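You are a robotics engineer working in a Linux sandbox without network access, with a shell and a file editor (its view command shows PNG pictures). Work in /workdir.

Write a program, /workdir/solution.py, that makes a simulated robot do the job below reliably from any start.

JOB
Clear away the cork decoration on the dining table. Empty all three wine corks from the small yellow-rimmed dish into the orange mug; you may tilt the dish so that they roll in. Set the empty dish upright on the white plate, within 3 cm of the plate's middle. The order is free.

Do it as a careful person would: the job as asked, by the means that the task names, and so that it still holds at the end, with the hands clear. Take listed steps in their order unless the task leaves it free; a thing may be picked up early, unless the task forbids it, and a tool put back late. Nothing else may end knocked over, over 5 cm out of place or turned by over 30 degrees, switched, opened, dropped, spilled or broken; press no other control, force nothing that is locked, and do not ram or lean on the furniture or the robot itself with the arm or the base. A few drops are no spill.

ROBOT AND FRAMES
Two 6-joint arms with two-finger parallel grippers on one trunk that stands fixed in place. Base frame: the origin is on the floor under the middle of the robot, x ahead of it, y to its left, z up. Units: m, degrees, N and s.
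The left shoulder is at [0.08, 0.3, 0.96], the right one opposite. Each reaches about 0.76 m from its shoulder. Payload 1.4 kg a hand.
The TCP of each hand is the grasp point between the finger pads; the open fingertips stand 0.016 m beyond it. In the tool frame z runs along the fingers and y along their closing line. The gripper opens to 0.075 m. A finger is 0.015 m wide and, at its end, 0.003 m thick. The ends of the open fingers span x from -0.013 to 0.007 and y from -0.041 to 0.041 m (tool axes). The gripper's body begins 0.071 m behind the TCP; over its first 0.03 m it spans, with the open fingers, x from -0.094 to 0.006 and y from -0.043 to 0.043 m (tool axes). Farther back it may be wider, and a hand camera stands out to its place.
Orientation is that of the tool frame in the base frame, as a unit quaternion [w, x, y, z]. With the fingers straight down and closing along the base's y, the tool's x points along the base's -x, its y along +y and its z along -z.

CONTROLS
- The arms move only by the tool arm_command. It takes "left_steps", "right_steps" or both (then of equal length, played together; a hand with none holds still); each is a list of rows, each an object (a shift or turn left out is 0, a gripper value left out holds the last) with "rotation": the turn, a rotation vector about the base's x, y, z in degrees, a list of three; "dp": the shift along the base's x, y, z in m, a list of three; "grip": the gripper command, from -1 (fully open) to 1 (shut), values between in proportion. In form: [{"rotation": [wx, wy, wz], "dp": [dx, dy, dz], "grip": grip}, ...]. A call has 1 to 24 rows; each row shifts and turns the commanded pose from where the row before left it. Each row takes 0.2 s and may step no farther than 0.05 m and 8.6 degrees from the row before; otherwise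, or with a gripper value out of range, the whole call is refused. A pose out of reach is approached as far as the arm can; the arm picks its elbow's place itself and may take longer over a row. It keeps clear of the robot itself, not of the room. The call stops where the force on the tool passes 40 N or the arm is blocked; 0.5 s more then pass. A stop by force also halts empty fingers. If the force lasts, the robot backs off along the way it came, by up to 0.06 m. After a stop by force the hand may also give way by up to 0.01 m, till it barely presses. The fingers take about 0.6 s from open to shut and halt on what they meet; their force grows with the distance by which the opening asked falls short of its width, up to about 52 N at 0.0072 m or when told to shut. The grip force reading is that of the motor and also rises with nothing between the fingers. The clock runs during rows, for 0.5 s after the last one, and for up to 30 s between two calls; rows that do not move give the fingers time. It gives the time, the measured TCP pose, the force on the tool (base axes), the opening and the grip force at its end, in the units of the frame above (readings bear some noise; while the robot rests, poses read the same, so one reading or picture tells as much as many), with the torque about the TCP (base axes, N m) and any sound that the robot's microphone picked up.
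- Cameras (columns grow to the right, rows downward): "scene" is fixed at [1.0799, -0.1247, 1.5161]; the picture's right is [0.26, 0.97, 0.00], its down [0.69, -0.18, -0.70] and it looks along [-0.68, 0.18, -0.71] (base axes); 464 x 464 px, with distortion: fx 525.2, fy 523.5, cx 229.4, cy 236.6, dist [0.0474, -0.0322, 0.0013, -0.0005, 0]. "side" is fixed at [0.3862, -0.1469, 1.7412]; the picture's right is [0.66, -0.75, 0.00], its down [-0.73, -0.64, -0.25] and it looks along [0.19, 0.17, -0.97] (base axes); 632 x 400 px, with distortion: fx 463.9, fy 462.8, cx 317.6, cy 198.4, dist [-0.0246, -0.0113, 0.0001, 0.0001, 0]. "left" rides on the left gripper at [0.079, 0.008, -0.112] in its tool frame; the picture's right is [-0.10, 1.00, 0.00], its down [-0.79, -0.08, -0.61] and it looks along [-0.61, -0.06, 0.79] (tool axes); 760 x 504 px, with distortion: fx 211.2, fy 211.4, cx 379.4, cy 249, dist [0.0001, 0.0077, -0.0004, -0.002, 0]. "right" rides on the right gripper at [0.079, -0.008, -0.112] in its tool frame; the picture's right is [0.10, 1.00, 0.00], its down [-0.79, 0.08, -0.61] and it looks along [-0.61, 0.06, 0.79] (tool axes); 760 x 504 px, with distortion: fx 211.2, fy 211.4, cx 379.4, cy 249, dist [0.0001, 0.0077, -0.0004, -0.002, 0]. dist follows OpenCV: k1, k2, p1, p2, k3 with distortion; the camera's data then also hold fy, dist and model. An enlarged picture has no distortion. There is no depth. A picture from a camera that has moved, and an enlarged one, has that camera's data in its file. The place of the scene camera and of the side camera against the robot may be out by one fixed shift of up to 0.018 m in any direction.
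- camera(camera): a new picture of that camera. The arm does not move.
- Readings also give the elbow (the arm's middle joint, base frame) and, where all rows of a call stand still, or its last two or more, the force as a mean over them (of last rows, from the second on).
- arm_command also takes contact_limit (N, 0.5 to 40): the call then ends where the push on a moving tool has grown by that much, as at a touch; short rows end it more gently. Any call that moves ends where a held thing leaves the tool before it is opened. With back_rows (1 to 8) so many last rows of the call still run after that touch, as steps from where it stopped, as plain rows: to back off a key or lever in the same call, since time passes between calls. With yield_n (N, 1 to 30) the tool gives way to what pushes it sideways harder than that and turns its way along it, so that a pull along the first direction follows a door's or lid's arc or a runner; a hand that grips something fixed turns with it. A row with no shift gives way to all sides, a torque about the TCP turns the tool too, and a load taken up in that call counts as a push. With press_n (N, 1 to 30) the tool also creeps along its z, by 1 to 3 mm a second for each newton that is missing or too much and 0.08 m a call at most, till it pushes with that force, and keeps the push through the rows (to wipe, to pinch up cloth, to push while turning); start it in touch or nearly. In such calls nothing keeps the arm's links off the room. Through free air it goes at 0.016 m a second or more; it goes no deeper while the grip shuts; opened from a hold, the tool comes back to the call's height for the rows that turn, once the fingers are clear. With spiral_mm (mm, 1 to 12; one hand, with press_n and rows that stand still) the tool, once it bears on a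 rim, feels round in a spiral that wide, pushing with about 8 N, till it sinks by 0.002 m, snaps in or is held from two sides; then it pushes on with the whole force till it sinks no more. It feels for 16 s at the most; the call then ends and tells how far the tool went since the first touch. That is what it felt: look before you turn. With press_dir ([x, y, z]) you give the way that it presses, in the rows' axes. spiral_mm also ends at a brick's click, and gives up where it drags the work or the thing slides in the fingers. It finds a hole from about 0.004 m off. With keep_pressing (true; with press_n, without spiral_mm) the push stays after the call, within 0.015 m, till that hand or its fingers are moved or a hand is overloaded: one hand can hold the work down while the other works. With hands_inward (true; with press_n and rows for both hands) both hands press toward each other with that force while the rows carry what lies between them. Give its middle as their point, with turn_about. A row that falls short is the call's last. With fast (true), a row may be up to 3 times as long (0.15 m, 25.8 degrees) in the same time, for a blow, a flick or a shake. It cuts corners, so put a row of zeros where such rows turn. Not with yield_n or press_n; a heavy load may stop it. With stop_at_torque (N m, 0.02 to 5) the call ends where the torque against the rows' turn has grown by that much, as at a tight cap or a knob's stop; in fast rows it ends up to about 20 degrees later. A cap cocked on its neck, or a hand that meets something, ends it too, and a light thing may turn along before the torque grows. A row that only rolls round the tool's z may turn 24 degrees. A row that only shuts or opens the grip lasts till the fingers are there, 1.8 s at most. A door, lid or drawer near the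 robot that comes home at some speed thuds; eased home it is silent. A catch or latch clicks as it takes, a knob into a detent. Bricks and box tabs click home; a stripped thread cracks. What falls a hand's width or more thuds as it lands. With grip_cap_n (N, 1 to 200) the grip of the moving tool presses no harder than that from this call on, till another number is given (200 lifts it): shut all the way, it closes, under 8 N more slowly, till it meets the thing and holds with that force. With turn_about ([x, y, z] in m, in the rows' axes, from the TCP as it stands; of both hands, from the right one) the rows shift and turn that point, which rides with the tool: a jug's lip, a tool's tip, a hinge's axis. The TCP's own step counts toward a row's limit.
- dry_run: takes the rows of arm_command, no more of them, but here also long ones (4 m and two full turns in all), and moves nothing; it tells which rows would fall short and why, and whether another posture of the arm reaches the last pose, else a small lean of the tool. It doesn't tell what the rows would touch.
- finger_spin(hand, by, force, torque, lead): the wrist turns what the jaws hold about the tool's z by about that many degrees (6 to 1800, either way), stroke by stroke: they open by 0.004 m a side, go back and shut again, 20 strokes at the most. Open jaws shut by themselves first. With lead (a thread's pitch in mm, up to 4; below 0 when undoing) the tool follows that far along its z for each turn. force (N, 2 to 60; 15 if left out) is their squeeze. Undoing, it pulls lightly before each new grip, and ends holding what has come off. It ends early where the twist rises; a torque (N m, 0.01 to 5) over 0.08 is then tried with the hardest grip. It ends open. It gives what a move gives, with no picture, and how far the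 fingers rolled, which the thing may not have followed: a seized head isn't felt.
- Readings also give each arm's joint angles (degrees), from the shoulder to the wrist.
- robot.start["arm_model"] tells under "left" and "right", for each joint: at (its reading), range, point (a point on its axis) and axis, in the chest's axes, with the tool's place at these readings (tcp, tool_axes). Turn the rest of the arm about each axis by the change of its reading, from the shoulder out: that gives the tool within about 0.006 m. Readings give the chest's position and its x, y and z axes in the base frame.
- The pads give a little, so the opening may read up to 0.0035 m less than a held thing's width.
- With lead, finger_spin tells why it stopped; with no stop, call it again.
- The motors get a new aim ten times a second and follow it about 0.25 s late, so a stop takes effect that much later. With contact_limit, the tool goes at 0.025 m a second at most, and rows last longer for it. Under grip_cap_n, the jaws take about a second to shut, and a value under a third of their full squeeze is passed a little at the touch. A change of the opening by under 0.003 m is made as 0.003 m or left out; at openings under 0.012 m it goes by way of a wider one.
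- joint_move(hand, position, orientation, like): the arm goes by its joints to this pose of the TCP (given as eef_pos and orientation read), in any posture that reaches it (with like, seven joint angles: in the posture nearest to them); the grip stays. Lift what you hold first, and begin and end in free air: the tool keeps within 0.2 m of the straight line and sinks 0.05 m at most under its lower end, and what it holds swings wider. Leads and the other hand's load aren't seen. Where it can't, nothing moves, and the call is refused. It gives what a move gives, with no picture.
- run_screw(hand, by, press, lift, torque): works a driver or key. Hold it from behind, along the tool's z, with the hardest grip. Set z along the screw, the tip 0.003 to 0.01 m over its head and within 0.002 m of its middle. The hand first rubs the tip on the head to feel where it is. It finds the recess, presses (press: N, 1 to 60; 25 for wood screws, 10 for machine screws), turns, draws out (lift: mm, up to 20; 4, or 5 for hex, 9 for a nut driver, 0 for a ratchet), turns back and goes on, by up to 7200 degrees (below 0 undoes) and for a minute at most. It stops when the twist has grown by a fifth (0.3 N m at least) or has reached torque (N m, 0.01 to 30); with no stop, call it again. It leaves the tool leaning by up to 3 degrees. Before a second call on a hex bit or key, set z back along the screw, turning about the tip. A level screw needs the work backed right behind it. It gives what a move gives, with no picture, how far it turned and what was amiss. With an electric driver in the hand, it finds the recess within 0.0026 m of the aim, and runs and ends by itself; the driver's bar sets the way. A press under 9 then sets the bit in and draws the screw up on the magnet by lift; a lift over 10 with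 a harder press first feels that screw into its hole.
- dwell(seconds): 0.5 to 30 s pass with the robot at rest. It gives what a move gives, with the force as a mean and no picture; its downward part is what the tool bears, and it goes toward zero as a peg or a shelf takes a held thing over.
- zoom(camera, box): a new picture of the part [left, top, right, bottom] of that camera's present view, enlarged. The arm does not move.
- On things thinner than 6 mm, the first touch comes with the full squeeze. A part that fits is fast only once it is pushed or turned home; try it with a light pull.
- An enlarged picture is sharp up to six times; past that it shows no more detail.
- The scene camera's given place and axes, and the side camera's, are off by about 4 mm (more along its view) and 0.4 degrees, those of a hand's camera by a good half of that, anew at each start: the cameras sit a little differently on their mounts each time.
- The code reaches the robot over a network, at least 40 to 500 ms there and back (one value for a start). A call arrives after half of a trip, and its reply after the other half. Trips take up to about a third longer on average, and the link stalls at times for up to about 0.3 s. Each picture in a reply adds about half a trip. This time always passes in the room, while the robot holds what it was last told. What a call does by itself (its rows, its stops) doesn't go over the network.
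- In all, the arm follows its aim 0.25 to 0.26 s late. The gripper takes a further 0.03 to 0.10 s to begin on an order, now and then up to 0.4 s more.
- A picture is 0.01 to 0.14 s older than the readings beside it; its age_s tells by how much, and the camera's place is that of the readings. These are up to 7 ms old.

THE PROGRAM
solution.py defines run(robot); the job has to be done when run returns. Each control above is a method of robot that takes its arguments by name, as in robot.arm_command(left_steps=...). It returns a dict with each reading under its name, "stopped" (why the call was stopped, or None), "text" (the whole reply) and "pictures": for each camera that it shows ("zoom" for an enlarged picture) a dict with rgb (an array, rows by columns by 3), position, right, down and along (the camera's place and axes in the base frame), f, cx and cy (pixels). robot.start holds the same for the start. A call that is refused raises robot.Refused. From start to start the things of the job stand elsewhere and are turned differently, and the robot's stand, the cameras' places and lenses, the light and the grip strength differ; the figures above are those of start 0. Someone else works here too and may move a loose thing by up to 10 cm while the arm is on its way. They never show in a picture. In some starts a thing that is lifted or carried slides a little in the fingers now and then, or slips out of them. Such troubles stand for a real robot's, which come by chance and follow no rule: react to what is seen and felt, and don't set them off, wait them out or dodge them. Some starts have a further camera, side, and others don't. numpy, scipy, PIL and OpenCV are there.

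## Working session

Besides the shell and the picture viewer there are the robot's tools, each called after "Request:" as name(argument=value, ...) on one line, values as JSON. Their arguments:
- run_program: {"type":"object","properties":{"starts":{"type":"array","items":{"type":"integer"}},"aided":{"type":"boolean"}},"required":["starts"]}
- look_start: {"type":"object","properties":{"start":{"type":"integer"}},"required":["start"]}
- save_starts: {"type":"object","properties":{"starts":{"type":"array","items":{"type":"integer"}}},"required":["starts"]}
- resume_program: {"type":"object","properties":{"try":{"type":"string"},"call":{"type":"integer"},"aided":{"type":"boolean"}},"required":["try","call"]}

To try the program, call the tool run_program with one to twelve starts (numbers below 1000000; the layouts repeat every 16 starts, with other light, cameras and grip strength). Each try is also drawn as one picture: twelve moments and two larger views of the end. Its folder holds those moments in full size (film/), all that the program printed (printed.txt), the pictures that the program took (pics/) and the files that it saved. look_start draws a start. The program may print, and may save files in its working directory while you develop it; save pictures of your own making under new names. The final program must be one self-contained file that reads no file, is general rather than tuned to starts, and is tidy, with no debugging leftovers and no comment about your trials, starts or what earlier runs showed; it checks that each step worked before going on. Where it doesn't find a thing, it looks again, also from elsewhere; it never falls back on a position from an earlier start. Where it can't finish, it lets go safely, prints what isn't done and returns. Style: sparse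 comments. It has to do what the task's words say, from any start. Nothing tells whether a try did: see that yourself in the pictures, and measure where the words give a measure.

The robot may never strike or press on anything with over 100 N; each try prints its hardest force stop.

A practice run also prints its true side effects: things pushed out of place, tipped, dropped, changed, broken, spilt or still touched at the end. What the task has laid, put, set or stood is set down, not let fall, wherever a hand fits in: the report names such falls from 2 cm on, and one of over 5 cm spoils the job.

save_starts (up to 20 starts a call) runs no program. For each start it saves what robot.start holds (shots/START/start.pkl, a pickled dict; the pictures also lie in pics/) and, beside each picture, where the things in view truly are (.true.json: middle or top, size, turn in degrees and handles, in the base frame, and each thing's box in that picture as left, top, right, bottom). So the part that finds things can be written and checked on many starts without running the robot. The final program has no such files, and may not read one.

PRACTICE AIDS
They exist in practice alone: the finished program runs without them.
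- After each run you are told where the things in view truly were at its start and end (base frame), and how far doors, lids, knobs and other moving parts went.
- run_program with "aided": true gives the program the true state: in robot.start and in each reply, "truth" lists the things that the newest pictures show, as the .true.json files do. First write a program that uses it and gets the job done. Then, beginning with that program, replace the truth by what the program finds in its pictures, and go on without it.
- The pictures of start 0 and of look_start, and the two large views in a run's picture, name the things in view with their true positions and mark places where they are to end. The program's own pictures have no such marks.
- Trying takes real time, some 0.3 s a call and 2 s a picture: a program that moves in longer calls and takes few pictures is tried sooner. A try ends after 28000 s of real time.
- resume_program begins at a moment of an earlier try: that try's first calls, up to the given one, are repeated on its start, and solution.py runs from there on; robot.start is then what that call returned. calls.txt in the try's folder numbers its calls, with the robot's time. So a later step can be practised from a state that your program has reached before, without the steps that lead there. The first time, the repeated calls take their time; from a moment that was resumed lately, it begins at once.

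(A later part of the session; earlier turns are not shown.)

```bash
cd /workdir/dev; cat p4_plan.py p5_hand.py
```

```text
# ---------------------------------------------------------------- shapes and reach

class Turned:
    """Signed distance from a round body that stands on the table."""

    CELL = 0.0005

    def __init__(self, profile):
        solid = np.zeros((500, 400), np.uint8)
        cv2.fillPoly(solid, [np.round((np.asarray(profile) + [0, 0.03]) / self.CELL).astype(np.int32)], 1)
        self.field = self.CELL * (cv2.distanceTransform(1 - solid, cv2.DIST_L2, 5)
                                  - cv2.distanceTransform(solid, cv2.DIST_L2, 5))

    def distance(self, offsets):
        row = np.clip((offsets[..., 2] + 0.03) / self.CELL + 0.5, 0, 499).astype(int)
        column = np.minimum(np.hypot(offsets[..., 0], offsets[..., 1]) / self.CELL + 0.5, 399).astype(int)
        return self.field[row, column]


BODIES = {
    "dish": Turned(np.vstack([BOWL_INNER, BOWL_OUTER[::-1]])),
    "mug": Turned([[0, 0], [0.0385, 0], [0.0385, 0.09], [0.034, 0.09], [0.034, 0.045], [0, 0.045]]),
    "plate": Turned([[0, 0], [0.055, 0], [0.09, 0.018], *PLATE_TOP[::-1]]),
    "glass": Turned([[0, 0], [0.036, 0], [0.036, 0.1], [0, 0.1]]),
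}
TALL = ("mug", "glass")
BEARINGS = circle(1, 36)


class Table:
    """Where the things stand."""

    def __init__(self):
        self.height = USUAL_TABLE_HEIGHT
        self.foot = {}
        self.handles = BEARINGS
        self.dish_tilt = np.eye(3)

    def rim(self, name):
        return self.foot[name] + RIMS[name][1] * (self.dish_tilt[:, 2] if name == "dish" else UP)

    def rims(self, *names):
        return {name: self.rim(name) for name in names if name in self.foot}

    def dish_at_plate(self):
        return "plate" in self.foot and norm((self.foot["dish"] - self.foot["plate"])[:2]) < 0.14

    def ground(self, radius=0.36):
        """Points on the table and the plate, all around the dish and the mug."""
        side = np.arange(-radius, radius, 0.004)
        offsets = grid(side, side, [0.0])
        points = (self.foot["dish"] + self.foot["mug"]) / 2 + offsets[norm(offsets) < radius]
        points[:, 2] = self.height + np.interp(norm((points - self.foot["plate"])[:, :2]), *PLATE_TOP.T, right=0)
        return points[np.minimum(*(norm((points - self.foot[name])[:, :2]) for name in ("dish", "mug"))) > 0.046]

    def landmarks(self, eye, names):
        """The rims, out of those named, that are level and not mostly hidden from an eye."""
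        rims = {}
        for name, centre in self.rims(*names).items():
            if name == "glass" or name == "dish" and self.dish_at_plate():
                continue
            if name == "mug" or self.hidden(eye, centre + circle(RIMS[name][0], 16), ("mug",)).mean() < 0.5:
                rims[name] = centre
        return rims

    def distance(self, points, names):
        gap = np.full(points.shape[:-1], 1.0)
        for name in names:
            if name == "top":
                gap = np.minimum(gap, points[..., 2] - self.height)
            elif name in self.foot:
                offsets = points - self.foot[name]
                gap = np.minimum(gap, BODIES[name].distance(offsets @ self.dish_tilt if name == "dish" else offsets))
                if name == "mug":
                    gap = np.minimum(gap, self.handle_distance(offsets))
        return gap

    def handle_distance(self, offsets):
        along = (offsets @ self.handles.T).max(-1)
        aside = np.sqrt(np.maximum(norm(offsets[..., :2]) ** 2 - along ** 2, 0))
        flat = corner_distance(np.abs(along - 0.057) - 0.02, aside - 0.012)
        return corner_distance(flat, offsets[..., 2] - 0.083)

    def hidden(self, eyes, points, names=TALL):
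        """Whether a tall thing stands between each eye and point."""
        sight = unit(eyes - points)
        steps = np.arange(0.01, 0.2, 0.006).reshape((-1,) + (1,) * sight.ndim)
        return self.distance(points + steps * sight, names).min(0) < 0.003


# Sections of a finger in the tool frame: z, x from, x to, thickness.
FINGER = np.array([[0.016, -0.003, 0.005, 0.003], [0.008, -0.008, 0.007, 0.004], [0, -0.013, 0.008, 0.005],
                   [-0.015, -0.024, 0.008, 0.009], [-0.03, -0.038, 0.008, 0.016], [-0.045, -0.056, 0.008, 0.021],
                   [-0.06, -0.088, 0.008, 0.024], [-0.075, -0.09, 0.008, 0.024]])
FINGER_POINTS = np.array([
    [x, y, z] for z in (0.016, 0.012, 0.007, 0.001, -0.006, -0.014, -0.023, -0.034, -0.046, -0.06, -0.075)
    for low, high, thick in [[np.interp(-z, -FINGER[:, 0], FINGER[:, k]) for k in (1, 2, 3)]]
    for x in np.linspace(low, high, 3 if z > -0.02 else 4) for y in (0, thick)])
BODY_POINTS = np.vstack([
    grid(np.linspace(-0.094, 0.008, 4), np.linspace(-0.05, 0.05, 4), [-0.072, -0.095]),
    *[circle(radius, 10) + [-0.044, 0, z] for radius, z in ((0.035, -0.12), (0.06, -0.15), (0.06, -0.19))],
    grid([0.072, 0.1], [-0.02, 0.02], [-0.105, -0.135]), grid([0.01, 0.03, 0.05], [0.0], [-0.122])])
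CAMERA = np.array([0.079, 0.0, -0.112])
WIDEST = 0.075


def finger_points(opening):
    one = FINGER_POINTS + [0, opening / 2, 0]
    return np.vstack([one, one * [1, -1, 1]])


def hand_points(opening):
    return np.vstack([finger_points(opening), BODY_POINTS])


def placed(points, places, axes):
    """Tool-frame points at each of the poses."""
    return places[..., None, :] + points @ np.swapaxes(axes, -1, -2)


def frames(y, z):
    return np.stack([np.cross(y, z), y, z], -1)


def leaning(heading, pitch, roll, lean=0):
    """Tool axes: fingers down, tipped outward by pitch along the heading, sideways by lean, and rolled."""
    angles = np.stack(np.broadcast_arrays(heading, 180 - np.asarray(pitch), lean, roll), -1)
    spin = Rotation.from_euler("ZYX", angles[..., :3], degrees=True).as_matrix()
    return spin @ turn(angles[..., 3:] * UP)


class Linkage:
    """An arm's kinematics: heading, three pitch joints, wrist yaw and roll, in degrees."""

    def __init__(self, model, chest):
        point, axis = np.array(model["point"]) + chest, np.array(model["axis"])
        tcp, tool = np.array(model["tcp"]) + chest, np.array(model["tool_axes"]).T
        wrist = point[6] + axis[6] * ((point[5] - point[6]) @ axis[6])
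        self.base = np.array([*point[0][:2], point[1][2]])
        self.offset = norm(point[1] - self.base)
        self.links = norm(np.diff([point[1], point[3], point[4], wrist], axis=0))
        self.wrist = (wrist - tcp) @ tool
        ranges = np.array(model["range"])[[0, 1, 3, 4, 5, 6]]
        self.limits = ranges - ranges.mean(1, keepdims=True)
        pitch_zero = np.array(model["at"])[[1, 3, 4]] - self.joints(tcp, tool)[1:4]
        self.limits[1:4] = ranges[1:4] - pitch_zero[:, None]
        self.limits[2, 0] = 18

    def heading(self, point):
        return np.degrees(np.arctan2(point[..., 1] - self.base[1], point[..., 0] - self.base[0]))

    def joints(self, places, axes):
        wrist = places + axes @ self.wrist
        heading = self.heading(wrist)
        local = turn(-heading[..., None] * UP) @ axes
        pitch = np.arctan2(local[..., 0, 2], local[..., 2, 2]) % (2 * np.pi)
        yaw, roll = -np.arcsin(np.clip(local[..., 1, 2], -1, 1)), np.arctan2(local[..., 1, 0], local[..., 1, 1])
        upper, fore, short = self.links
        out = norm((wrist - self.base)[..., :2]) - self.offset - short * np.sin(pitch)
        rise = wrist[..., 2] - self.base[2] - short * np.cos(pitch)
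        bend = np.arccos(np.clip((out ** 2 + rise ** 2 - upper ** 2 - fore ** 2) / (2 * upper * fore), -1, 1))
        shoulder = np.arctan2(out, rise) - np.arctan2(fore * np.sin(bend), upper + fore * np.cos(bend))
        return np.stack([heading, *np.degrees([shoulder, bend, pitch - shoulder - bend, yaw, roll])], -1)

    def pose(self, joints):
        pitches = np.cumsum(joints[..., 1:4], -1)
        axes = leaning(joints[..., 0], 180 - pitches[..., 2], joints[..., 5], joints[..., 4])
        out, heading = self.offset + np.sin(np.radians(pitches)) @ self.links, np.radians(joints[..., 0])
        wrist = np.stack([out * np.cos(heading), out * np.sin(heading), np.cos(np.radians(pitches)) @ self.links], -1)
        return self.base + wrist - axes @ self.wrist, axes

    def margin(self, places, axes):
        """Degrees left to the nearest joint limit or to a stretched elbow."""
        joints = self.joints(places, axes)
        return np.minimum(joints - self.limits[:, 0], self.limits[:, 1] - joints).min(-1)


# ---------------------------------------------------------------- plans

STANDOFF = 0.035
TRAVEL = 0.15


@dataclass
class Plan:
    score: float
    hand: object
    place: np.ndarray
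    axes: np.ndarray
    opening: float
    aim: object = None

    def back(self, distance):
        return self.place - distance * self.axes[:, 2]


def over(places, height):
    return np.concatenate([places[..., :2], np.maximum(places[..., 2:], height)], -1)


def way_in(table, places, axes, standoff=STANDOFF):
    """TCP places from a grasp back along the fingers and then up to travel height."""
    backs = [places - share * standoff * axes[..., 2] for share in (0, 0.3, 0.6, 1)]
    top = over(backs[-1], table.height + TRAVEL)
    return np.stack(backs + [backs[-1] + share * (top - backs[-1]) for share in (0.25, 0.5, 1)])


def reach_score(hand, way, axes):
    margin = np.min([hand.margin(places, axes) for places in (way[0], way[3], way[-1])], 0)
    return np.where(margin > 5, -0.12 * np.maximum(22 - margin, 0), -np.inf)


def room_score(gap):
    """Marks for the distance from things that the hand must not touch."""
    return np.where(gap > 0.004, -300 * np.maximum(0.02 - gap, 0), -np.inf)


def sight_score(table, places, axes, point):
    """Marks for how well the hand camera sees what lies around a point."""
    eyes = places + axes @ CAMERA
    covered = table.hidden(eyes[:, None], point + circle(RIMS["dish"][0], 8)).mean(1)
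    return -6 * covered - 15 * np.maximum(0.5 - unit(eyes - point)[:, 2], 0)


def novelty(places, axes, tried):
    """A deduction for grasps like ones that have failed."""
    marks = np.zeros(len(places))
    for plan in tried:
        marks -= 3 * (norm(places - plan.place) < 0.012) * (np.einsum("nij,ij->n", axes, plan.axes) > 2.75)
    return marks


def plan_cork(hand, table, corks, index, tried):
    """The best grasp of one cork by one hand, across its middle or by its two ends."""
    cork, others = corks[index], corks[:index] + corks[index + 1:]
    pitch, lean = grid(np.arange(-5, 56, 5.0), np.arange(-30, 31, 7.5)).T
    fingers = leaning(hand.linkage.heading(cork.centre), pitch, 0, lean)[..., 2]
    fingers = fingers[np.abs(fingers @ cork.axis) < 0.995]
    sideways = unit(np.cross(fingers, cork.axis))
    endways = np.cross(cork.axis, sideways)
    endways = endways[np.unique(np.round(endways @ across(cork.axis)[0] / 0.06), return_index=True)[1]]
    kinds = [(frames(sign * sideways, fingers), 2 * CORK_RADIUS, slide, gap, 0.007)
             for sign, slide, gap in product((1, -1), (-0.007, 0, 0.007), (0.0045, 0.008))]
    kinds += [(frames(sign * np.tile(cork.axis, (len(endways), 1)), endways), 2 * CORK_HALF, 0, gap, short)
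              for sign, gap, short in product((1, -1), (0.0045, 0.007), (0.007, 0.01))]
    pinned = sum(other.distance(cork.surface() + 0.008 * UP).min() < -0.003 for other in others)
    best = None
    for axes, width, slide, gap, short in kinds:
        places = cork.centre + slide * cork.axis - axes @ [0, 0, short]
        score = reach_score(hand, way_in(table, places, axes), axes)
        keep = np.isfinite(score) & (axes[:, 2, 2] < -0.5)
        if not keep.any():
            continue
        places, axes, score = places[keep], axes[keep], score[keep]
        way, opening = way_in(table, places, axes), width + 2 * gap
        tips = placed(finger_points(opening), way[:3], axes)
        firm = table.distance(tips, ("dish", "plate", "top")).min((0, 2))
        loose = np.min([np.ones(len(places))] + [other.distance(tips).min((0, 2)) for other in others], 0)
        score += room_score(np.minimum(table.distance(placed(hand_points(opening), way, axes), TALL).min((0, 2)),
                                       table.distance(placed(BODY_POINTS, places, axes), ("dish", "top")).min(1)))
        score -= 700 * np.maximum(0.004 - firm, 0) + 400 * (0.008 - gap)
        score -= 500 * np.maximum(0.005 - loose, 0) + 700 * np.maximum(-loose, 0)
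        score -= 4 * (1 + axes[:, 2, 2]) + 3 * axes[:, 2, 1] ** 2 + 100 * abs(slide) + 300 * (short - 0.007) + 6 * pinned
        score += sight_score(table, way[3], axes, cork.centre + 0.01 * UP) + novelty(places, axes, tried)
        k = score.argmax()
        if np.isfinite(score[k]) and (best is None or score[k] > best.score):
            best = Plan(score[k], hand, places[k], axes[k], opening, (cork, width))
    return best


def load_of(plan, corks):
    """The cork aimed at and any neighbour that the same grasp may catch by its ends, in the tool frame."""
    cork, width = plan.aim
    jaws = placed(finger_points(width), plan.place, plan.axes)
    return [Cork((other.centre - plan.place) @ plan.axes, other.axis @ plan.axes) for other in corks
            if other is cork or abs(other.axis @ plan.axes[:, 1]) > 0.9 and other.distance(jaws).min() < 0.008]


def plan_drop(hand, table, load, width):
    """The lowest clear pose that has the load in the middle of the mug's mouth."""
    rim, cargo = table.rim("mug"), np.vstack([cork.surface() for cork in load])
    pitch, lean, roll, rise = grid(np.arange(0, 71, 5.0), [-15, 0, 15], np.arange(-105, 106, 15.0),
                                   np.arange(-0.012, 0.025, 0.004)).T
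    axes = leaning(hand.linkage.heading(rim), pitch, roll, lean)
    places = rim + rise[:, None] * UP - axes @ cargo.mean(0)
    top = over(places, table.height + TRAVEL)
    margin = np.minimum(hand.margin(places, axes), hand.margin(top, axes))
    keep = margin > 5
    if not keep.any():
        return None
    places, axes, rise, roll, margin = (a[keep] for a in (places, axes, rise, roll, margin))
    opening = width + 0.008
    mouth = table.distance(placed(np.vstack([hand_points(opening), cargo]), places, axes), ("mug",)).min(1)
    score = room_score(table.distance(placed(hand_points(opening), places, axes), ("glass", "top")).min(1))
    score += np.where(mouth > 0.002, -1000 * np.maximum(0.007 - mouth, 0), -np.inf)
    score -= 150 * rise + 0.12 * np.maximum(22 - margin, 0) + 3 * (1 + axes[:, 2, 2]) + 3 * axes[:, 2, 1] ** 2
    score -= 0.006 * np.abs(roll - hand.joints()[5]) + 15 * np.maximum(0.45 - unit(places + axes @ CAMERA - rim)[:, 2], 0)
    k = score.argmax()
    return Plan(score[k], hand, places[k], axes[k], opening) if np.isfinite(score[k]) else None


WALL_SLOPE = 26.0
WELL = 0.007
PINCH_OPEN, PINCH_RELEASE = 0.024, 0.018
RETREAT = 0.07


def plan_setting(hand, table, offsets, axes):
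    """For each hold on the level dish: the marks, TCP place and axes of its best pose on the plate."""
    best = np.full(len(axes), -np.inf), np.zeros_like(offsets), axes.copy()
    middle = table.foot["plate"] + WELL * UP
    inward = unit((hand.linkage.base - middle) * [1, 1, 0])
    for angle, short in product(np.arange(-90, 91, 7.5), (0, 0.007, 0.014)):
        spin = turn(angle * UP)
        places, turned = middle + short * inward + offsets @ spin.T, spin @ axes
        way = way_in(table, places, turned, RETREAT)
        score = reach_score(hand, way, turned) - 0.01 * abs(angle) - 12000 * short ** 2
        good = np.flatnonzero(score > best[0])
        if not len(good):
            continue
        points = placed(hand_points(PINCH_RELEASE), np.vstack([way[:, good], [places[good] + 0.03 * UP]]), turned[good])
        score[good] += room_score(table.distance(points, TALL).min((0, 2)))
        score[good] += room_score(0.11 - (points - middle)[..., 0].max((0, 2)))
        score[good] -= 700 * np.maximum(0.004 - table.distance(points[0], ("plate", "top")).min(1), 0)
        better = score > best[0]
        for kept, new in zip(best, (score, places, turned)):
            kept[better] = new[better]
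    return best


def pinch_axes(out, slope, swing, sign):
    """Tool axes with the pads flat on a wall that leans outward by the slope, swung in the wall's plane."""
    slope, swing = np.radians(slope)[..., None], np.radians(swing)[:, None]
    down, face = -np.sin(slope) * out - np.cos(slope) * UP, np.cos(slope) * out - np.sin(slope) * UP
    return frames(sign[:, None] * face, np.cos(swing) * down + np.sin(swing) * np.cross(UP, out))


def plan_dish(hand, table, tried):
    """The best pinch on the dish's wall that also lets this hand set it on the plate."""
    foot, tilt = table.foot["dish"], table.dish_tilt
    bearing, misfit, swing, sign = grid(np.arange(-105, 106, 7.5) + 180 + hand.linkage.heading(foot),
                                        [-8, 0, 8, 16], np.arange(-45, 46, 15.0), [1, -1]).T
    out = np.stack([np.cos(np.radians(bearing)), np.sin(np.radians(bearing)), 0 * bearing], 1)
    axes, held = tilt @ pinch_axes(out, WALL_SLOPE + misfit, swing, sign), pinch_axes(out, WALL_SLOPE, swing, sign)
    wall = 0.0437 * out + 0.021 * UP
    places, offsets = foot + wall @ tilt.T - 0.006 * axes[..., 2], wall - 0.006 * held[..., 2]
    score = reach_score(hand, way_in(table, places, axes), axes) - 0.15 * np.abs(misfit) - 0.0006 * swing ** 2
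    keep = np.isfinite(score)
    if not keep.any():
        return None
    places, axes, offsets, held, score = (a[keep] for a in (places, axes, offsets, held, score))
    way = way_in(table, places, axes)
    points = placed(hand_points(PINCH_OPEN), np.vstack([way, [places + 0.04 * UP]]), axes)
    score += room_score(table.distance(points, TALL).min((0, 2)))
    score -= 700 * np.maximum(0.004 - table.distance(points[0], ("plate", "top")).min(1), 0)
    score += sight_score(table, way[3], axes, table.rim("dish")) + novelty(places, axes, tried)
    keep = np.argsort(-score)[:250]
    score = score[keep] + plan_setting(hand, table, offsets[keep], held[keep])[0]
    k = keep[score.argmax()]
    return Plan(score.max(), hand, places[k], axes[k], PINCH_OPEN) if np.isfinite(score.max()) else None


def plan_carry(hand, table, offset, axes, start, setting):
    """The lowest clear way for the level dish from its foot's place to over the setting: TCP places and axes."""
    share = np.linspace(0, 1, 13)[:, None]
    spins = turn(share * turn_of(setting.axes @ axes.T))
    end = setting.place - spins[-1] @ offset
    aside = unit(np.cross(UP, end - start))
    body = np.vstack([circle(radius, 12) + z * UP for radius, z in BOWL_OUTER[1::2]])
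    best, most = None, -np.inf
    for height, bow in product((0.035, 0.07, 0.125), (0, 0.03, -0.03, 0.06, -0.06, 0.1, -0.1)):
        feet = start + share * (end - start) + bow * np.sin(np.pi * share) * aside
        feet[:, 2] = table.height + height
        places, turned = feet + spins @ offset, spins @ axes
        points = np.concatenate([placed(hand_points(0.004), places, turned), feet[:, None] + body], 1)
        gaps = table.distance(points, TALL).min(1)
        score = -400 * max(min(0.022, gaps[0], gaps[-1]) - gaps.min(), 0) - 60 * height - 5 * abs(bow)
        score -= max(5 - hand.margin(places, turned).min(), 0)
        if score > most:
            best, most = list(zip(places, turned)), score
    return best


# ---------------------------------------------------------------- cameras and hands

class Setback(Exception):
    """A step did not go as planned; the job looks again and goes on from what it sees."""


class Camera:
    """A camera and the correction that brings its pictures into line with the table."""

    def __init__(self, robot, name, table):
        self.robot, self.name, self.table = robot, name, table
        self.pivot = np.array(robot.start["pictures"][name]["position"], float)
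        self.spin, self.shift = np.eye(3), np.zeros(3)
        self.registered = False

    def doubt(self):
        """How far the correction may be out, in metres and degrees; None once it is final."""
        return None if self.registered else (0.012, 0.5)

    def corrected(self, picture):
        view = View(picture)
        view.place = self.pivot + self.shift + self.spin @ (view.place - self.pivot)
        view.axes = self.spin @ view.axes
        return view

    def look(self):
        return self.corrected(self.robot.camera(camera=self.name)["pictures"][self.name])

    def closeup(self, view, centre, radius):
        """An enlarged picture of a level disc; the view itself if the disc is hardly in it."""
        outline = view.project(centre + circle(radius + 0.012))
        if view.shows(outline).mean() < 0.5:
            return view
        low, high = np.maximum(outline.min(0), 0), np.minimum(outline.max(0), view.size)
        box = [int(value) for value in (*low, *high)]
        return self.corrected(self.robot.zoom(camera=self.name, box=box)["pictures"]["zoom"])

    def register(self, view, names=RIMS):
        """Correct this camera and its view by the known rims; returns the names of those it matched."""
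        rims, pivot = list(self.table.landmarks(view.place, names).items()), self.pivot + self.shift
        spin, shift, shares = np.eye(3), np.zeros(3), {}
        for first in range(len(rims)):
            match = match_rims(view, dict(rims[first:] + rims[:first]), pivot, *self.doubt())
            if sum(match[2].values()) > sum(shares.values()):
                spin, shift, shares = match
            if len(shares) == len(rims):
                break
        view.place, view.axes = pivot + shift + spin @ (view.place - pivot), spin @ view.axes
        self.spin, self.shift = spin @ self.spin, self.shift + shift
        self.registered |= len(shares) > 1
        log("register", self.name, turn_of(self.spin), self.shift * 1000, shares)  #D
        return list(shares)


class Hand(Camera):
    """An arm. Its camera's correction also turns the pose that it reads into its true pose."""

    def __init__(self, robot, name, table):
        super().__init__(robot, name, table)
        self.linkage = Linkage(robot.start["arm_model"][name], np.array(robot.start["chest position"]))
        self.note(robot.start)

    def doubt(self):
        return (0.006, 1.8) if self.registered else (0.012, 3.5)

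    def note(self, reply):
        w, x, y, z = reply[f"{self.name}_orientation"]
        self.read_axes = Rotation.from_quat([x, y, z, w]).as_matrix()
        self.pivot = np.array(reply[f"{self.name}_eef_pos"], float)
        self.width = reply[f"{self.name}_grip_width"]

    @property
    def place(self):
        return self.pivot + self.shift

    @property
    def axes(self):
        return self.spin @ self.read_axes

    def joints(self):
        return self.linkage.joints(self.pivot, self.read_axes)

    def margin(self, places, axes):
        return self.linkage.margin(places - self.shift, self.spin.T @ axes)

    def command(self, rows, **options):
        for first in range(0, len(rows), 24):
            reply = self.robot.arm_command(**{f"{self.name}_steps": rows[first:first + 24]}, **options)
            self.note(reply)
            if reply["stopped"]:
                raise Setback(f"{self.name} hand: {reply['stopped']}")

    def go(self, *poses, stride=0.025):
        """Move through TCP poses in rows no longer than the stride."""
        rows, place, axes = [], self.place, self.axes
        for next_place, next_axes in poses:
            shift, spin = next_place - place, turn_of(next_axes @ axes.T) @ self.spin
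            count = int(np.ceil(max(norm(shift) / stride, norm(spin) / (280 * stride), 1)))
            rows += [{"dp": (shift / count).tolist(), "rotation": (spin / count).tolist()}] * count
            place, axes = next_place, next_axes
        self.command(rows)
        log("  go", self.name, self.place, "off", (self.place - place) * 1000, turn_of(self.axes @ axes.T))  #D

    def ease(self, place, axes, direction, spare=0.012):
        """Close in on a pose along a direction, in ever shorter moves that never turn back.

        Friction leaves each move some millimetres undone; spare limits how much is made up in all.
        """
        budget = (place - self.place) @ direction + spare
        while (left := (place - self.place) @ direction) > 0.001 and budget > 0:
            step = min(max(0.45 * left, 0.003), left, 0.012)
            self.go((place - (left - step) * direction, axes), stride=0.003)
            budget -= max(step, 0.002)

    def lower(self, place, axes):
        """Come straight down to a pose from travel height."""
        self.go((over(place, self.place[2]), axes), (place + 0.022 * UP, axes), stride=0.012)
        self.ease(place, axes, -UP)

    def rise(self):
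        height = self.table.height + TRAVEL
        for _ in range(2):
            if self.place[2] < height - 0.008:
                self.go((over(self.place, height + 0.005), self.axes), stride=0.015)

    def travel(self, place, axes):
        """Go over the things, by the joints, to above a pose."""
        self.rise()
        height = self.table.height + TRAVEL
        start, end = self.joints(), self.linkage.joints(over(place, height) - self.shift, self.spin.T @ axes)
        count = int(max(np.abs(end - start).max() / 5, norm(over(place, height) - self.place) / 0.02)) + 1
        places, turned = self.linkage.pose(np.linspace(start, end, count + 1)[1:])
        self.go(*zip(over(places + self.shift, height), self.spin @ turned), stride=0.03)

    def park(self, inward=12, radius=0.34):
        """Wait high and near the shoulder, with the camera on the table."""
        heading = -inward * np.sign(self.linkage.base[1])
        place = self.linkage.base + turn(heading * UP) @ [radius, 0, 0]
        place[2] = self.table.height + 0.3
        if norm(place - self.pivot) > 0.03:
            self.travel(place + self.shift, self.spin @ leaning(heading, 38, 0))

    def withdraw(self, distance):
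        """Back out along the fingers, then rise."""
        place, axes = self.place, self.axes
        self.ease(place - 0.025 * axes[:, 2], axes, -axes[:, 2], 0.02)
        self.go((place - distance * axes[:, 2], axes), stride=0.012)
        self.rise()

    def holds(self, width, give=0.007):
        self.command([{}])
        return max(width - give, 0.0015) < self.width < width + 0.006

    def open(self, opening):
        self.command([{"grip": float(np.clip(1 - 2 * opening / WIDEST, -1, 1))}])

    def shut(self, force):
        self.command([{"grip": 1.0}, {}, {}, {}], grip_cap_n=force)
```

```bash
cd /workdir/dev; cat p6_job.py
```

```text
# ---------------------------------------------------------------- looking

WORKSPACE = np.array([0.6, 0.05, 0.0]), 0.42
STANCES = ((12, 0.34), (35, 0.38), (-10, 0.45))
NEEDED = ("dish", "mug", "plate")


def onto_level(eye, point, height):
    return eye + (point - eye) * (height - eye[2]) / (point[2] - eye[2])


def crossing(eyes, points):
    """The point nearest to the sight lines from the eyes through the points."""
    sights = unit(np.array(points) - eyes)
    planes = np.eye(3) * 1.001 - sights[:, :, None] * sights[:, None]
    return np.linalg.solve(planes.sum(0), np.einsum("nij,nj->i", planes, points))


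class Watch:
    """Keeps the table up to date from all cameras."""

    def __init__(self, robot):
        self.table = Table()
        self.fixed = [Camera(robot, name, self.table) for name in ("scene", "side") if name in robot.start["pictures"]]
        self.hands = [Hand(robot, name, self.table) for name in ("right", "left")]
        self.views, self.first_views = {}, []

    def sight(self, camera, view, name):
        """A rim's centre: near where it was, anywhere else, or in a closer look."""
        (middle, half), known = WORKSPACE, self.table.rims(name).get(name)
        centre = None if known is None else find_rim(view, name, known, 0.14)
        if centre is None:
            centre = find_rim(view, name, middle + (self.table.height + RIMS[name][1]) * UP, half)
        if centre is None and known is not None and name != "glass":
            centre = find_rim(camera.closeup(view, known, RIMS[name][0] + 0.06), name, known, 0.08)
        return centre

    def measure_height(self, camera, view):
        """The table's height, from the apparent size of a rim."""
        for name in ("plate", "dish", "mug"):
            centre = self.sight(camera, view, name)
            if centre is not None:
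                rim = fit_rim([camera.closeup(view, centre, RIMS[name][0])], name, centre, 0.02)
                self.table.height = rim.centre[2] - RIMS[name][1]
                log("height", self.table.height, name, rim.share)  #D
                return True
        return False

    def locate(self, camera, view, name):
        centre, table = self.sight(camera, view, name), self.table
        if centre is None:
            return False
        level = table.height + RIMS[name][1]
        centre = onto_level(view.place, centre, level)
        if name in table.foot and norm(centre - table.rim(name)) < 0.002:
            return True
        if name != "glass":
            rim = fit_rim([camera.closeup(view, centre, RIMS[name][0])], name, centre, 0.005)
            centre = onto_level(view.place, rim.centre, level)
        table.foot[name] = centre - RIMS[name][1] * UP
        if name == "dish":
            table.dish_tilt = np.eye(3)
        log("locate", camera.name, name, table.foot[name])  #D
        return True

    def observe(self, names=tuple(RIMS)):
        """Find things anew with every camera; returns the names of those found."""
        found, self.views = [], {}
        for camera in self.fixed + self.hands:
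            view = camera.look()
            if not self.table.foot:
                camera.registered = self.measure_height(camera, view)
            elif camera.doubt() and not camera.register(view, found) and not camera.registered:
                continue
            self.views[camera] = view
            found += [name for name in names if name not in found and self.locate(camera, view, name)]
        if "mug" in found:
            marks = sum(handle_marks(view, self.table.foot["mug"], BEARINGS) for view in self.views.values())
            self.table.handles = BEARINGS[marks > marks.max() - 0.25]
        log("observe", found, len(self.table.handles))  #D
        return found

    def observe_from(self, stance):
        """Look with the hands out of the way; returns the names of the things that are needed but not found."""
        for hand in self.hands:
            hand.park(*stance)
        found = self.observe()
        return [name for name in NEEDED if name not in found]

    def survey(self):
        """Find the things and return the corks in the dish."""
        for stance in STANCES:
            missing = self.observe_from(stance)
            corks = None if missing else self.dish_corks()
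            if corks is not None:
                self.first_views = self.first_views or list(self.views.values())
                return corks
        raise Setback(f"not found: {', '.join(missing or ['the corks'])}")

    def dish_closeups(self):
        """Close views of the dish, each moved to have it at its place; on the plate its tilt is measured."""
        table, sightings = self.table, []
        dish, on_plate = table.rim("dish"), table.dish_at_plate()
        for camera, view in self.views.items():
            if table.hidden(view.place, dish + circle(RIMS["dish"][0], 16), ("mug",)).mean() < 0.4:
                close = camera.closeup(view, dish, RIMS["dish"][0] + 0.025 * on_plate)
                guess = seek_rim(close, "dish", dish, 0.03 if on_plate else 0.012)[0]
                rim = fit_rim([close], "dish", guess, 0.01, UP, 10 if on_plate else 0.01)
                sightings += [(close, rim)] if rim.share > 0.45 and right_colour(close, "dish", rim.centre) else []
                log("  dish view", camera.name, (dish - rim.centre) * 1000, rim.normal, rim.share)  #D
        if on_plate and sightings:
            centre = crossing([view.place for view, _ in sightings], [rim.centre for _, rim in sightings])
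            normal = unit(np.median([rim.normal for _, rim in sightings], 0))
            table.dish_tilt, table.foot["dish"] = tipping(UP, normal), centre - RIMS["dish"][1] * normal
            log("dish on plate", table.foot["dish"] - table.foot["plate"], normal)  #D
        for view, rim in sightings:
            view.place = view.place + table.rim("dish") - rim.centre
        return [view for view, _ in sightings]

    def dish_corks(self):
        """The corks in the dish, or None if the pictures leave doubt."""
        views, dish = self.dish_closeups(), self.table.rim("dish")
        silhouettes = [seen for view in views if (seen := dish_silhouette(view, dish, self.table.hidden))]
        if len(silhouettes) < 2:
            return None
        corks, misfit = corks_in_dish(silhouettes, dish)
        log("corks", len(silhouettes), misfit, [(c.centre, c.axis) for c in corks])  #D
        return corks if misfit < 0.12 else None

    def stray_corks(self, expected):
        """Corks outside the dish and the mug, confirmed in close views; if expected, sought from elsewhere too."""
        corks = []
        for stance in STANCES:
            if stance != STANCES[0]:
                self.observe_from(stance)
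            for guess in islice(new_corks(self.views.values(), self.first_views, self.table.ground()), 6):
                outlines = [Outlines(camera.closeup(view, guess.centre, 0.035), guess.centre, 0.001)
                            for camera, view in self.views.items()]
                cork, score = seek_cork(outlines, guess, 0.006)
                log("  stray?", cork.centre, cork.axis, score, [seek_cork([o], cork, 0.003)[1] for o in outlines])  #D
                if score > 0.62 and all(norm(cork.centre - other.centre) > 0.022 for other in corks):
                    corks.append(cork)
            log("strays", len(corks), expected)  #D
            if corks or not expected:
                break
        return corks

    def check_unmoved(self, *names):
        for camera in self.fixed:
            view = camera.look()
            for name, known in self.table.rims(*names).items():
                centre = find_rim(view, name, known, 0.13) if camera.registered else None
                if centre is not None and norm(onto_level(view.place, centre, known[2]) - known) > 0.009:
                    log("moved", camera.name, name, known, centre)  #D
                    raise Setback(f"the {name} has moved")

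    def align(self, hand, name, others=NEEDED):
        """Correct the hand's pose by its camera, exactly so at one rim, and return the view."""
        view = hand.look()
        if name not in hand.register(view, dict.fromkeys((name, *others))):
            raise Setback(f"the {name} is not where it was")
        error = self.table.rim(name) - fit_rim([view], name, self.table.rim(name), 0.004).centre
        hand.shift, view.place = hand.shift + error, view.place + error
        return view

    @staticmethod
    def align_to_cork(hand, cork):
        """Correct the hand's pose by its camera, exactly so at a stray cork."""
        view = hand.look()
        hand.register(view)
        seen, score = seek_cork([Outlines(view, cork.centre, 0.0012)], cork, 0.012)
        log("align cork", (cork.centre - seen.centre) * 1000, score)  #D
        if score < 0.5:
            raise Setback("the cork is not where it was")
        hand.shift = hand.shift + cork.centre - seen.centre


# ---------------------------------------------------------------- the job

CORK_GRIP, DISH_GRIP = 20, 45
WALL = 0.006
ROUNDS, TRIES = 16, 3


def held_dish(view, hand, hold):
    """The rim of the dish in the hand, in the tool frame, found near an earlier estimate."""
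    centre, normal = hand.axes @ hold.centre, hand.axes @ hold.normal
    steps = np.arange(-30, 31, 3.0)
    spins = turn(grid(steps, steps, steps[::2]))
    ring = centre + circle(RIMS["dish"][0], 40, normal)
    likeliest = spins[rim_score(view, hand.place + ring @ np.swapaxes(spins, 1, 2)).argmax()]
    rim = max((fit_rim([view], "dish", hand.place + spin @ centre, 0.005, spin @ normal, 8)
               for spin in (np.eye(3), likeliest)), key=lambda fit: fit.share)
    log("held dish", rim, turn_of(likeliest), (rim.centre - hand.place - centre) * 1000, hand.width)  #D
    if rim.share < 0.4:
        raise Setback("the dish is not seen in the hand")
    return Rim((rim.centre - hand.place) @ hand.axes, rim.normal @ hand.axes, rim.share)


def level_hold(hand, hold):
    """The TCP's offset from the dish's foot and the tool axes that have the dish level."""
    axes = tipping(hand.axes @ hold.normal, UP) @ hand.axes
    return RIMS["dish"][1] * UP - axes @ hold.centre, axes


class Job:
    def __init__(self, robot):
        self.watch = Watch(robot)
        self.table, self.hands = self.watch.table, self.watch.hands
        self.troubles = Setback, robot.Refused
        self.failed = []
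        self.in_dish, self.in_mug, self.released = CORKS, 0, 0

    def reach(self, plan, stray=None):
        """Bring the open fingers around what the plan aims at."""
        hand, standoff = plan.hand, plan.back(STANDOFF)
        hand.open(plan.opening)
        hand.travel(standoff, plan.axes)
        self.watch.check_unmoved(*RIMS)
        hand.register(hand.look())
        hand.lower(standoff, plan.axes)
        self.watch.check_unmoved(*RIMS)
        self.failed.append(plan)
        if stray:
            self.watch.align_to_cork(hand, stray)
        else:
            self.watch.align(hand, "plate" if self.table.dish_at_plate() else "dish")
        hand.ease(plan.place, plan.axes, plan.axes[:, 2], 0.008)

    def grasp(self, plan, width, give, force):
        hand = plan.hand
        hand.shut(force)
        log("shut", hand.width)  #D
        if not hand.holds(width, give):
            hand.open(plan.opening)
            hand.withdraw(STANDOFF)
            raise Setback("the fingers missed their hold")

    def choose_cork(self, corks):
        """The best grasp that can also bring its load to the mug, with that load; None if there is none."""
        options = []
        for hand, index in product(self.hands, range(len(corks))):
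            plan = plan_cork(hand, self.table, corks, index, self.failed)
            if plan:
                load = load_of(plan, corks)
                drop = plan_drop(hand, self.table, load, plan.aim[1])
                options += [(plan.score + drop.score, plan, load)] if drop else []
        return max(options, key=lambda option: option[0])[1:] if options else None

    def move_cork(self, plan, load):
        hand, (cork, width) = plan.hand, plan.aim
        log("plan", hand.name, plan.score, plan.place, plan.opening, hand.linkage.joints(plan.place, plan.axes))  #D
        self.reach(plan, None if self.in_dish else cork)
        self.grasp(plan, width, 0.003, CORK_GRIP)
        for _ in range(TRIES):
            try:
                self.drop_cork(hand, load, width)
                self.failed.pop()
                return
            except self.troubles as trouble:
                log("SETBACK", trouble)  #D
                if not hand.holds(width):
                    raise Setback("the cork has slipped out") from trouble
                hand.rise()
                self.watch.observe()
        hand.travel(plan.place, plan.axes)
        hand.lower(plan.place + 0.003 * UP, plan.axes)
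        hand.open(plan.opening)
        raise Setback("the cork could not be brought to the mug")

    def drop_cork(self, hand, load, width):
        plan = plan_drop(hand, self.table, load, width)
        if plan is None:
            raise Setback("the mug is out of reach")
        log("drop", plan.score, plan.place, hand.linkage.joints(plan.place, plan.axes), hand.width)  #D
        hand.travel(plan.place, plan.axes)
        self.watch.check_unmoved("mug", "glass")
        hand.register(hand.look(), ("mug", "plate"))
        hand.lower(plan.place + 0.025 * UP, plan.axes)
        self.watch.align(hand, "mug", ("plate",))
        hand.ease(plan.place, plan.axes, -UP, 0.006)
        self.watch.check_unmoved("mug")
        hand.register(hand.look(), ["mug"])
        log("release", (hand.place - plan.place) * 1000, hand.width)  #D
        if not hand.holds(width) or norm((hand.place - plan.place)[:2]) > 0.008:
            raise Setback("the cork is not over the mug")
        hand.open(plan.opening)
        self.released = len(load)
        hand.rise()

    def move_dish(self):
        table = self.table
        plans = [plan for hand in self.hands if (plan := plan_dish(hand, table, self.failed))]
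        if not plans:
            raise Setback("the dish can't be reached")
        plan = max(plans, key=lambda plan: plan.score)
        hand = plan.hand
        log("plan dish", hand.name, plan.score, plan.place, hand.linkage.joints(plan.place, plan.axes))  #D
        self.reach(plan)
        hold = Rim((table.rim("dish") - hand.place) @ hand.axes, table.dish_tilt[:, 2] @ hand.axes)
        self.grasp(plan, WALL, WALL, DISH_GRIP)
        target = table.foot.pop("dish")
        try:
            hand.ease(hand.place + 0.015 * UP, hand.axes, UP, 0.02)
            for attempt in range(TRIES):
                try:
                    hold = held_dish(hand.look(), hand, hold)
                    target = self.set_dish(hand, hold)
                    break
                except self.troubles as trouble:
                    log("SETBACK", trouble)  #D
                    if not hand.holds(WALL):
                        raise Setback("the dish has slipped out") from trouble
                    self.watch.observe(("mug", "plate", "glass"))
            else:
                target = self.set_dish_anywhere(hand, hold)
            hand.open(PINCH_RELEASE)
            hand.withdraw(RETREAT)
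        finally:
            table.foot["dish"] = target

    def set_dish(self, hand, hold):
        """Carry the dish low and level to the plate and lower it till it stands; returns its foot's place."""
        table = self.table
        offset, axes = level_hold(hand, hold)
        scores, places, turned = plan_setting(hand, table, offset[None], axes[None])
        if not np.isfinite(scores[0]):
            raise Setback("the plate is out of reach with this hold")
        setting = Plan(scores[0], hand, places[0], turned[0], PINCH_RELEASE)
        target = setting.place - setting.axes @ axes.T @ offset
        way = plan_carry(hand, table, offset, axes, hand.place - offset, setting)
        log("setting", setting.score, setting.place, hand.linkage.joints(setting.place, setting.axes), way[6][0])  #D
        hand.ease(*way[0], UP)
        for part in (way[1:3], way[3:8], way[8:]):
            hand.go(*part, stride=0.02)
        self.watch.check_unmoved("plate")
        for height, spare in ((0.01, 0.012), (-0.004, 0.005)):
            hold = held_dish(self.watch.align(hand, "plate"), hand, hold)
            offset, axes = level_hold(hand, hold)
            hand.ease(target + offset + height * UP, axes, -UP, spare)
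        hold = held_dish(self.watch.align(hand, "plate"), hand, hold)
        foot = hand.place + hand.axes @ (hold.centre - RIMS["dish"][1] * hold.normal)
        log("set", (foot - target) * 1000)  #D
        if foot[2] > target[2] + 0.005:
            raise Setback("the dish does not stand yet")
        return foot

    def set_dish_anywhere(self, hand, hold):
        """Lower the dish onto what lies under it."""
        offset, axes = level_hold(hand, hold)
        foot = (hand.place - offset) * [1, 1, 0] + self.table.height * UP
        while self.table.distance(foot + circle(BOWL_OUTER[1, 0], 12), ("plate",)).min() < 0:
            foot += 0.001 * UP
        hand.ease(foot + offset, axes, -UP)
        return foot

    def dish_placed(self):
        table = self.table
        return (all(name in table.foot for name in NEEDED) and table.dish_tilt[2, 2] > np.cos(np.radians(10))
                and norm((table.foot["dish"] - table.foot["plate"])[:2]) < 0.022)

    def take_stock(self):
        """The corks to fetch next: those in the dish, or else any that have gone astray."""
        corks = self.watch.survey()
        self.in_mug += np.clip(self.in_dish - len(corks), 0, self.released) if self.in_dish else self.released
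        self.in_dish, self.released = len(corks), 0
        corks = corks or self.watch.stray_corks(self.in_mug < CORKS)
        self.in_mug = min(self.in_mug, CORKS - len(corks))
        return corks

    def step(self):
        """Do the next thing that the pictures ask for; False when there is none."""
        if choice := self.choose_cork(self.take_stock()):
            self.move_cork(*choice)
        elif not self.dish_placed():
            self.move_dish()
        else:
            return False
        return True

    def free_hands(self):
        for hand in self.hands:
            if hand.place[2] < self.table.height + 0.07:
                hand.open(min(max(hand.width, 0.01) + 0.008, WIDEST))
                hand.withdraw(STANDOFF)
            hand.rise()

    def run(self):
        for remaining in range(ROUNDS, -1, -1):
            try:
                self.free_hands()
                if not remaining or not self.step():
                    break
            except self.troubles as trouble:
                print(f"Setback: {trouble}")
                log("SETBACK", trouble)  #D
        log("DONE", self.in_mug, self.dish_placed())  #D
        if self.in_mug < CORKS:
            print(f"Not done: only {self.in_mug} of the {CORKS} corks are known to be in the mug.")
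        if not self.dish_placed():
            print("Not done: the dish does not stand in the middle of the plate.")


def run(robot):
    Job(robot).run()
```

```bash
cd /workdir/dev; cat wrap.py replay.py pic.py; ls ../runs | tail -40; python3 pic.py 013_start55 81 89 108
```

```text
# ======== development wrapper
import pickle as _pk, time as _tm, traceback as _tb
_LOG = [None]; _STATE = {"clock": 0, "n": 0}
def _fmt(x):
    if isinstance(x, np.ndarray): return "[" + " ".join(_fmt(v) for v in x) + "]"
    if isinstance(x, (float, np.floating)): return "%.1f" % x if abs(x) >= 1.5 else "%.4f" % x if abs(x) < 1 else "%.2f" % x
    if isinstance(x, dict): return "{" + " ".join("%s:%.2f" % kv for kv in x.items()) + "}"
    if isinstance(x, (list, tuple)): return "(" + " ".join(_fmt(v) for v in x) + ")"
    if isinstance(x, Rim): return "Rim" + _fmt((x.centre, x.normal, x.share))
    return str(x)
def log(*a):
    line = "%d " % _STATE["n"] + " ".join(_fmt(x) for x in a)
    if _LOG[0] is None: print(line)
    else: _LOG[0].write(line + "\n"); _LOG[0].flush()
class _Recorder:
    def __init__(self, robot):
        self.robot, self.Refused = robot, robot.Refused
        self.start = dict(robot.start)
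        if NO_SIDE: self.start["pictures"] = {k: v for k, v in robot.start["pictures"].items() if k != "side"}
        self.file = open("record.pkl", "wb"); _pk.dump(self.start, self.file)
    def __getattr__(self, name):
        def call(**k):
            r = getattr(self.robot, name)(**k); _STATE["n"] += 1
            _pk.dump((name, k, r), self.file); self.file.flush()
            if r.get("stopped"): log("STOPPED", r["stopped"])
            if name == "arm_command":
                heard = [l for l in r["text"].split("\n") if "sound" in l.lower() or "hear" in l.lower()]
                if heard: log("HEARD", heard)
            return r
        return call
_run = run
def run(robot):
    _LOG[0] = open("log.txt", "w"); t = _tm.process_time()
    try: _run(_Recorder(robot))
    except Exception: log(_tb.format_exc()); print(_tb.format_exc()[-600:])
    log("cpu", _tm.process_time() - t)


FAULT = None
_drop = Job.drop_cork
_faults = [0, 0]
def _faulty_drop(self, hand, load, width):
    if "cork" in FAULT and not _faults[0]:
        _faults[0] = 1
        rnd = np.random.default_rng(int(abs(hand.robot.start["left_eef_pos"][0]) * 1e4) + int(abs(hand.pivot[1]) * 1e4))
        plan = plan_drop(hand, self.table, load, width)
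        hand.rise()
        share = rnd.uniform(0.25, 0.8)
        at = hand.place + share * (over(plan.place, hand.place[2]) - hand.place) + rnd.normal(0, 0.02, 3) * [1, 1, 0]
        hand.go((at, hand.axes))
        hand.open(0.06); hand.shut(20)
        log("FAULT", share, at)
        raise Setback("injected slip")
    return _drop(self, hand, load, width)
Job.drop_cork = _faulty_drop
_set = Job.set_dish
def _faulty_set(self, hand, hold):
    if "dish" in FAULT and not _faults[1]:
        _faults[1] = 1
        rnd = np.random.default_rng(int(abs(hand.robot.start["left_eef_pos"][0]) * 1e4) + int(abs(hand.pivot[1]) * 1e4))
        offset, axes = level_hold(hand, hold)
        scores, places, turned = plan_setting(hand, self.table, offset[None], axes[None])
        way = plan_carry(hand, self.table, offset, axes, hand.place - offset, Plan(0, hand, places[0], turned[0], 0))
        k = int(rnd.integers(4, 11))
        hand.ease(*way[0], UP); hand.go(*way[1:k + 1], stride=0.02)
        hand.open(0.03); hand.go((hand.place - 0.02 * hand.axes[:, 2], hand.axes)); hand.shut(45)
        log("FAULT", k, hand.place)
        raise Setback("injected slip")
    return _set(self, hand, hold)
Job.set_dish = _faulty_set
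import pickle, numpy as np, sys
def records(path):
    f=open(path+'/record.pkl','rb'); start=pickle.load(f); L=[]
    while True:
        try: L.append(pickle.load(f))
        except EOFError: return start,L
class End(BaseException): pass
class Replay:
    class Refused(Exception): pass
    def __init__(s,path,stop=None):
        s.start,s.L=records(path); s.i=0; s.stop=stop or len(s.L)
    def __getattr__(s,name):
        def call(**k):
            import sol
            if s.i>=s.stop or s.L[s.i][0]!=name: raise End((s.i,name))
            s.i+=1; sol._STATE['n']=s.i; return s.L[s.i-1][2]
        return call
import sys; sys.path.insert(0,'..')
from replay import *; from tools import sheet
st,L=records('../runs/'+sys.argv[1]); ims=[]
for n in sys.argv[2:]:
    p=list(L[int(n)-1][2]['pictures'].values())[0]; ims.append(np.uint8(p['rgb']))
sheet(ims,2 if len(ims)<5 else 3,'../pics/a.png',(600,400) if len(ims)<5 else (456,304))
009_start26
009_start28
009_start29
009_start5
009_start6
009_start7
010_start30
010_start31
010_start32
010_start33
010_start34
010_start35
010_start36
010_start37
010_start38
010_start39
010_start40
010_start41
011_start42
011_start43
011_start44
011_start45
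011_start46
011_start47
011_start48
011_start49
012_start42
012_start44
012_start47
012_start49
012_start50
012_start52
013_start49
013_start53
013_start54
013_start55
013_start56
013_start57
013_start58
013_start59
```

View /workdir/pics/a.png

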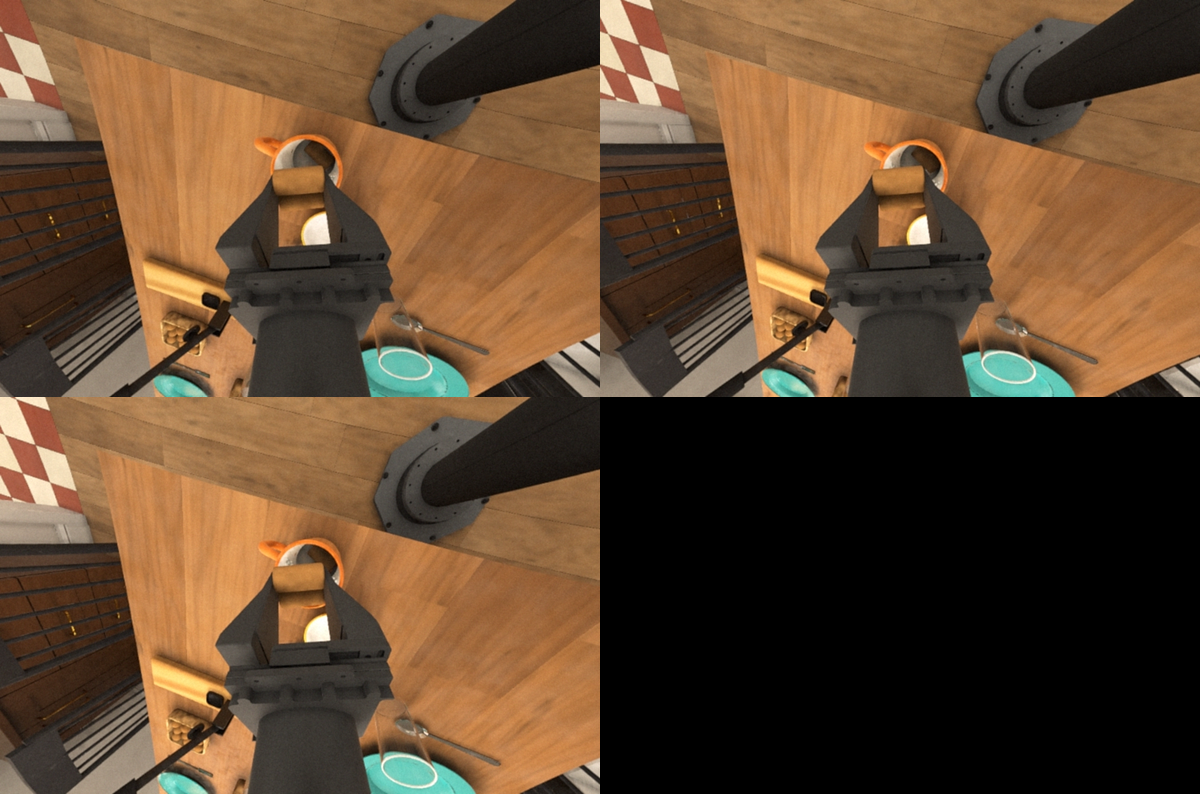

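```bash
cd /workdir/runs/013_start55; sed -n 1,400p log.txt | cut -c1-200 | awk '$1>=55 && $1<=95'
```

```text
55   go left [0.4883 0.0909 0.9012] off [2.0 -0.0725 4.5] [-0.5325 -1.01 -0.1564]
58 register left [0.1251 2.9 0.2651] [-14.3 10.4 0.8096] {dish:0.96 mug:0.51 plate:0.67}
59   go left [0.4844 0.0921 0.8253] off [-2.0 1.09 -1.22] [0.5172 0.6527 0.3902]
60   go left [0.4887 0.0898 0.8205] off [2.3 -1.21 4.6] [-0.1033 -0.5624 0.1564]
61   go left [0.4852 0.0910 0.8117] off [-1.16 -0.0126 -1.6] [0.2656 0.0862 0.0768]
62   go left [0.4882 0.0901 0.8094] off [1.8 -0.9126 0.9328] [-0.0300 -0.4106 0.0647]
63   go left [0.4848 0.0919 0.8038] off [-1.6 0.8874 -2.6] [-0.0199 0.2379 -0.1799]
66 register left [-0.0165 2.6 0.2533] [-16.1 10.2 0.7134] {dish:0.81 mug:0.47 plate:0.36}
67   go left [0.4856 0.0923 0.7936] off [-2.6 -0.7598 2.0] [-0.0218 0.2688 -0.2658]
68   go left [0.4902 0.0950 0.7830] off [0.8269 0.6104 -0.3509] [0.1156 0.1818 -0.0100]
69   go left [0.4934 0.0936 0.7805] off [3.2 -1.8 3.3] [-0.3012 -0.3476 0.0353]
70   go left [0.4931 0.0935 0.7799] off [2.6 -2.1 4.1] [-0.4413 -0.9047 -0.0816]
71   go left [0.4932 0.0937 0.7796] off [2.7 -2.0 4.1] [-0.4495 -0.9091 0.0250]
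72   go left [0.4933 0.0936 0.7790] off [2.8 -2.1 3.7] [-0.2601 -0.4535 0.0288]
73   go left [0.4926 0.0945 0.7781] off [2.0 -1.24 3.1] [-0.2601 -0.4535 0.0288]
74 shut 0.0417
75 drop -3.1 [0.4584 -0.0304 0.8639] [-29.5 47.1 57.2 63.3 17.2 -95.7] 0.0417
76   go left [0.4777 0.1025 0.8731] off [-14.1 7.5 -28.6] [1.6 3.7 -0.0350]
77   go left [0.4796 0.1005 0.9140] off [1.9 -2.0 12.3] [-0.5261 -1.18 -0.1171]
78   go left [0.4582 -0.0245 0.8850] off [-0.2634 5.9 -11.7] [1.8 1.11 0.0248]
81 register left [-0.0165 2.6 0.2533] [-15.8 10.5 -0.0469] {}
82   go left [0.4590 -0.0295 0.9079] off [0.5366 0.9462 -3.0] [-0.3964 0.1336 -0.0544]
83   go left [0.4597 -0.0320 0.9087] off [1.24 -1.6 9.3] [-0.6063 -0.4116 -0.0510]
84   go left [0.4581 -0.0309 0.9000] off [-0.3634 -0.4538 0.2007] [-0.3476 0.0181 -0.1324]
85   go left [0.4578 -0.0314 0.8977] off [-0.6634 -0.9538 2.7] [-0.2090 -0.1800 -0.1578]
86   go left [0.4579 -0.0304 0.8944] off [-0.5634 0.0462 0.6507] [-0.1140 -0.0455 0.2366]
87   go left [0.4583 -0.0307 0.8943] off [-0.1634 -0.2538 2.9] [0.2030 -0.1444 0.0925]
88   go left [0.4594 -0.0311 0.8941] off [0.9366 -0.6538 2.8] [0.0735 -0.3592 0.1332]
89 register left [-0.0165 2.6 0.2533] [-15.8 10.5 -0.0469] {}
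89 SETBACK the mug is not where it was
92 locate scene dish [0.4945 0.1015 0.7467]
```

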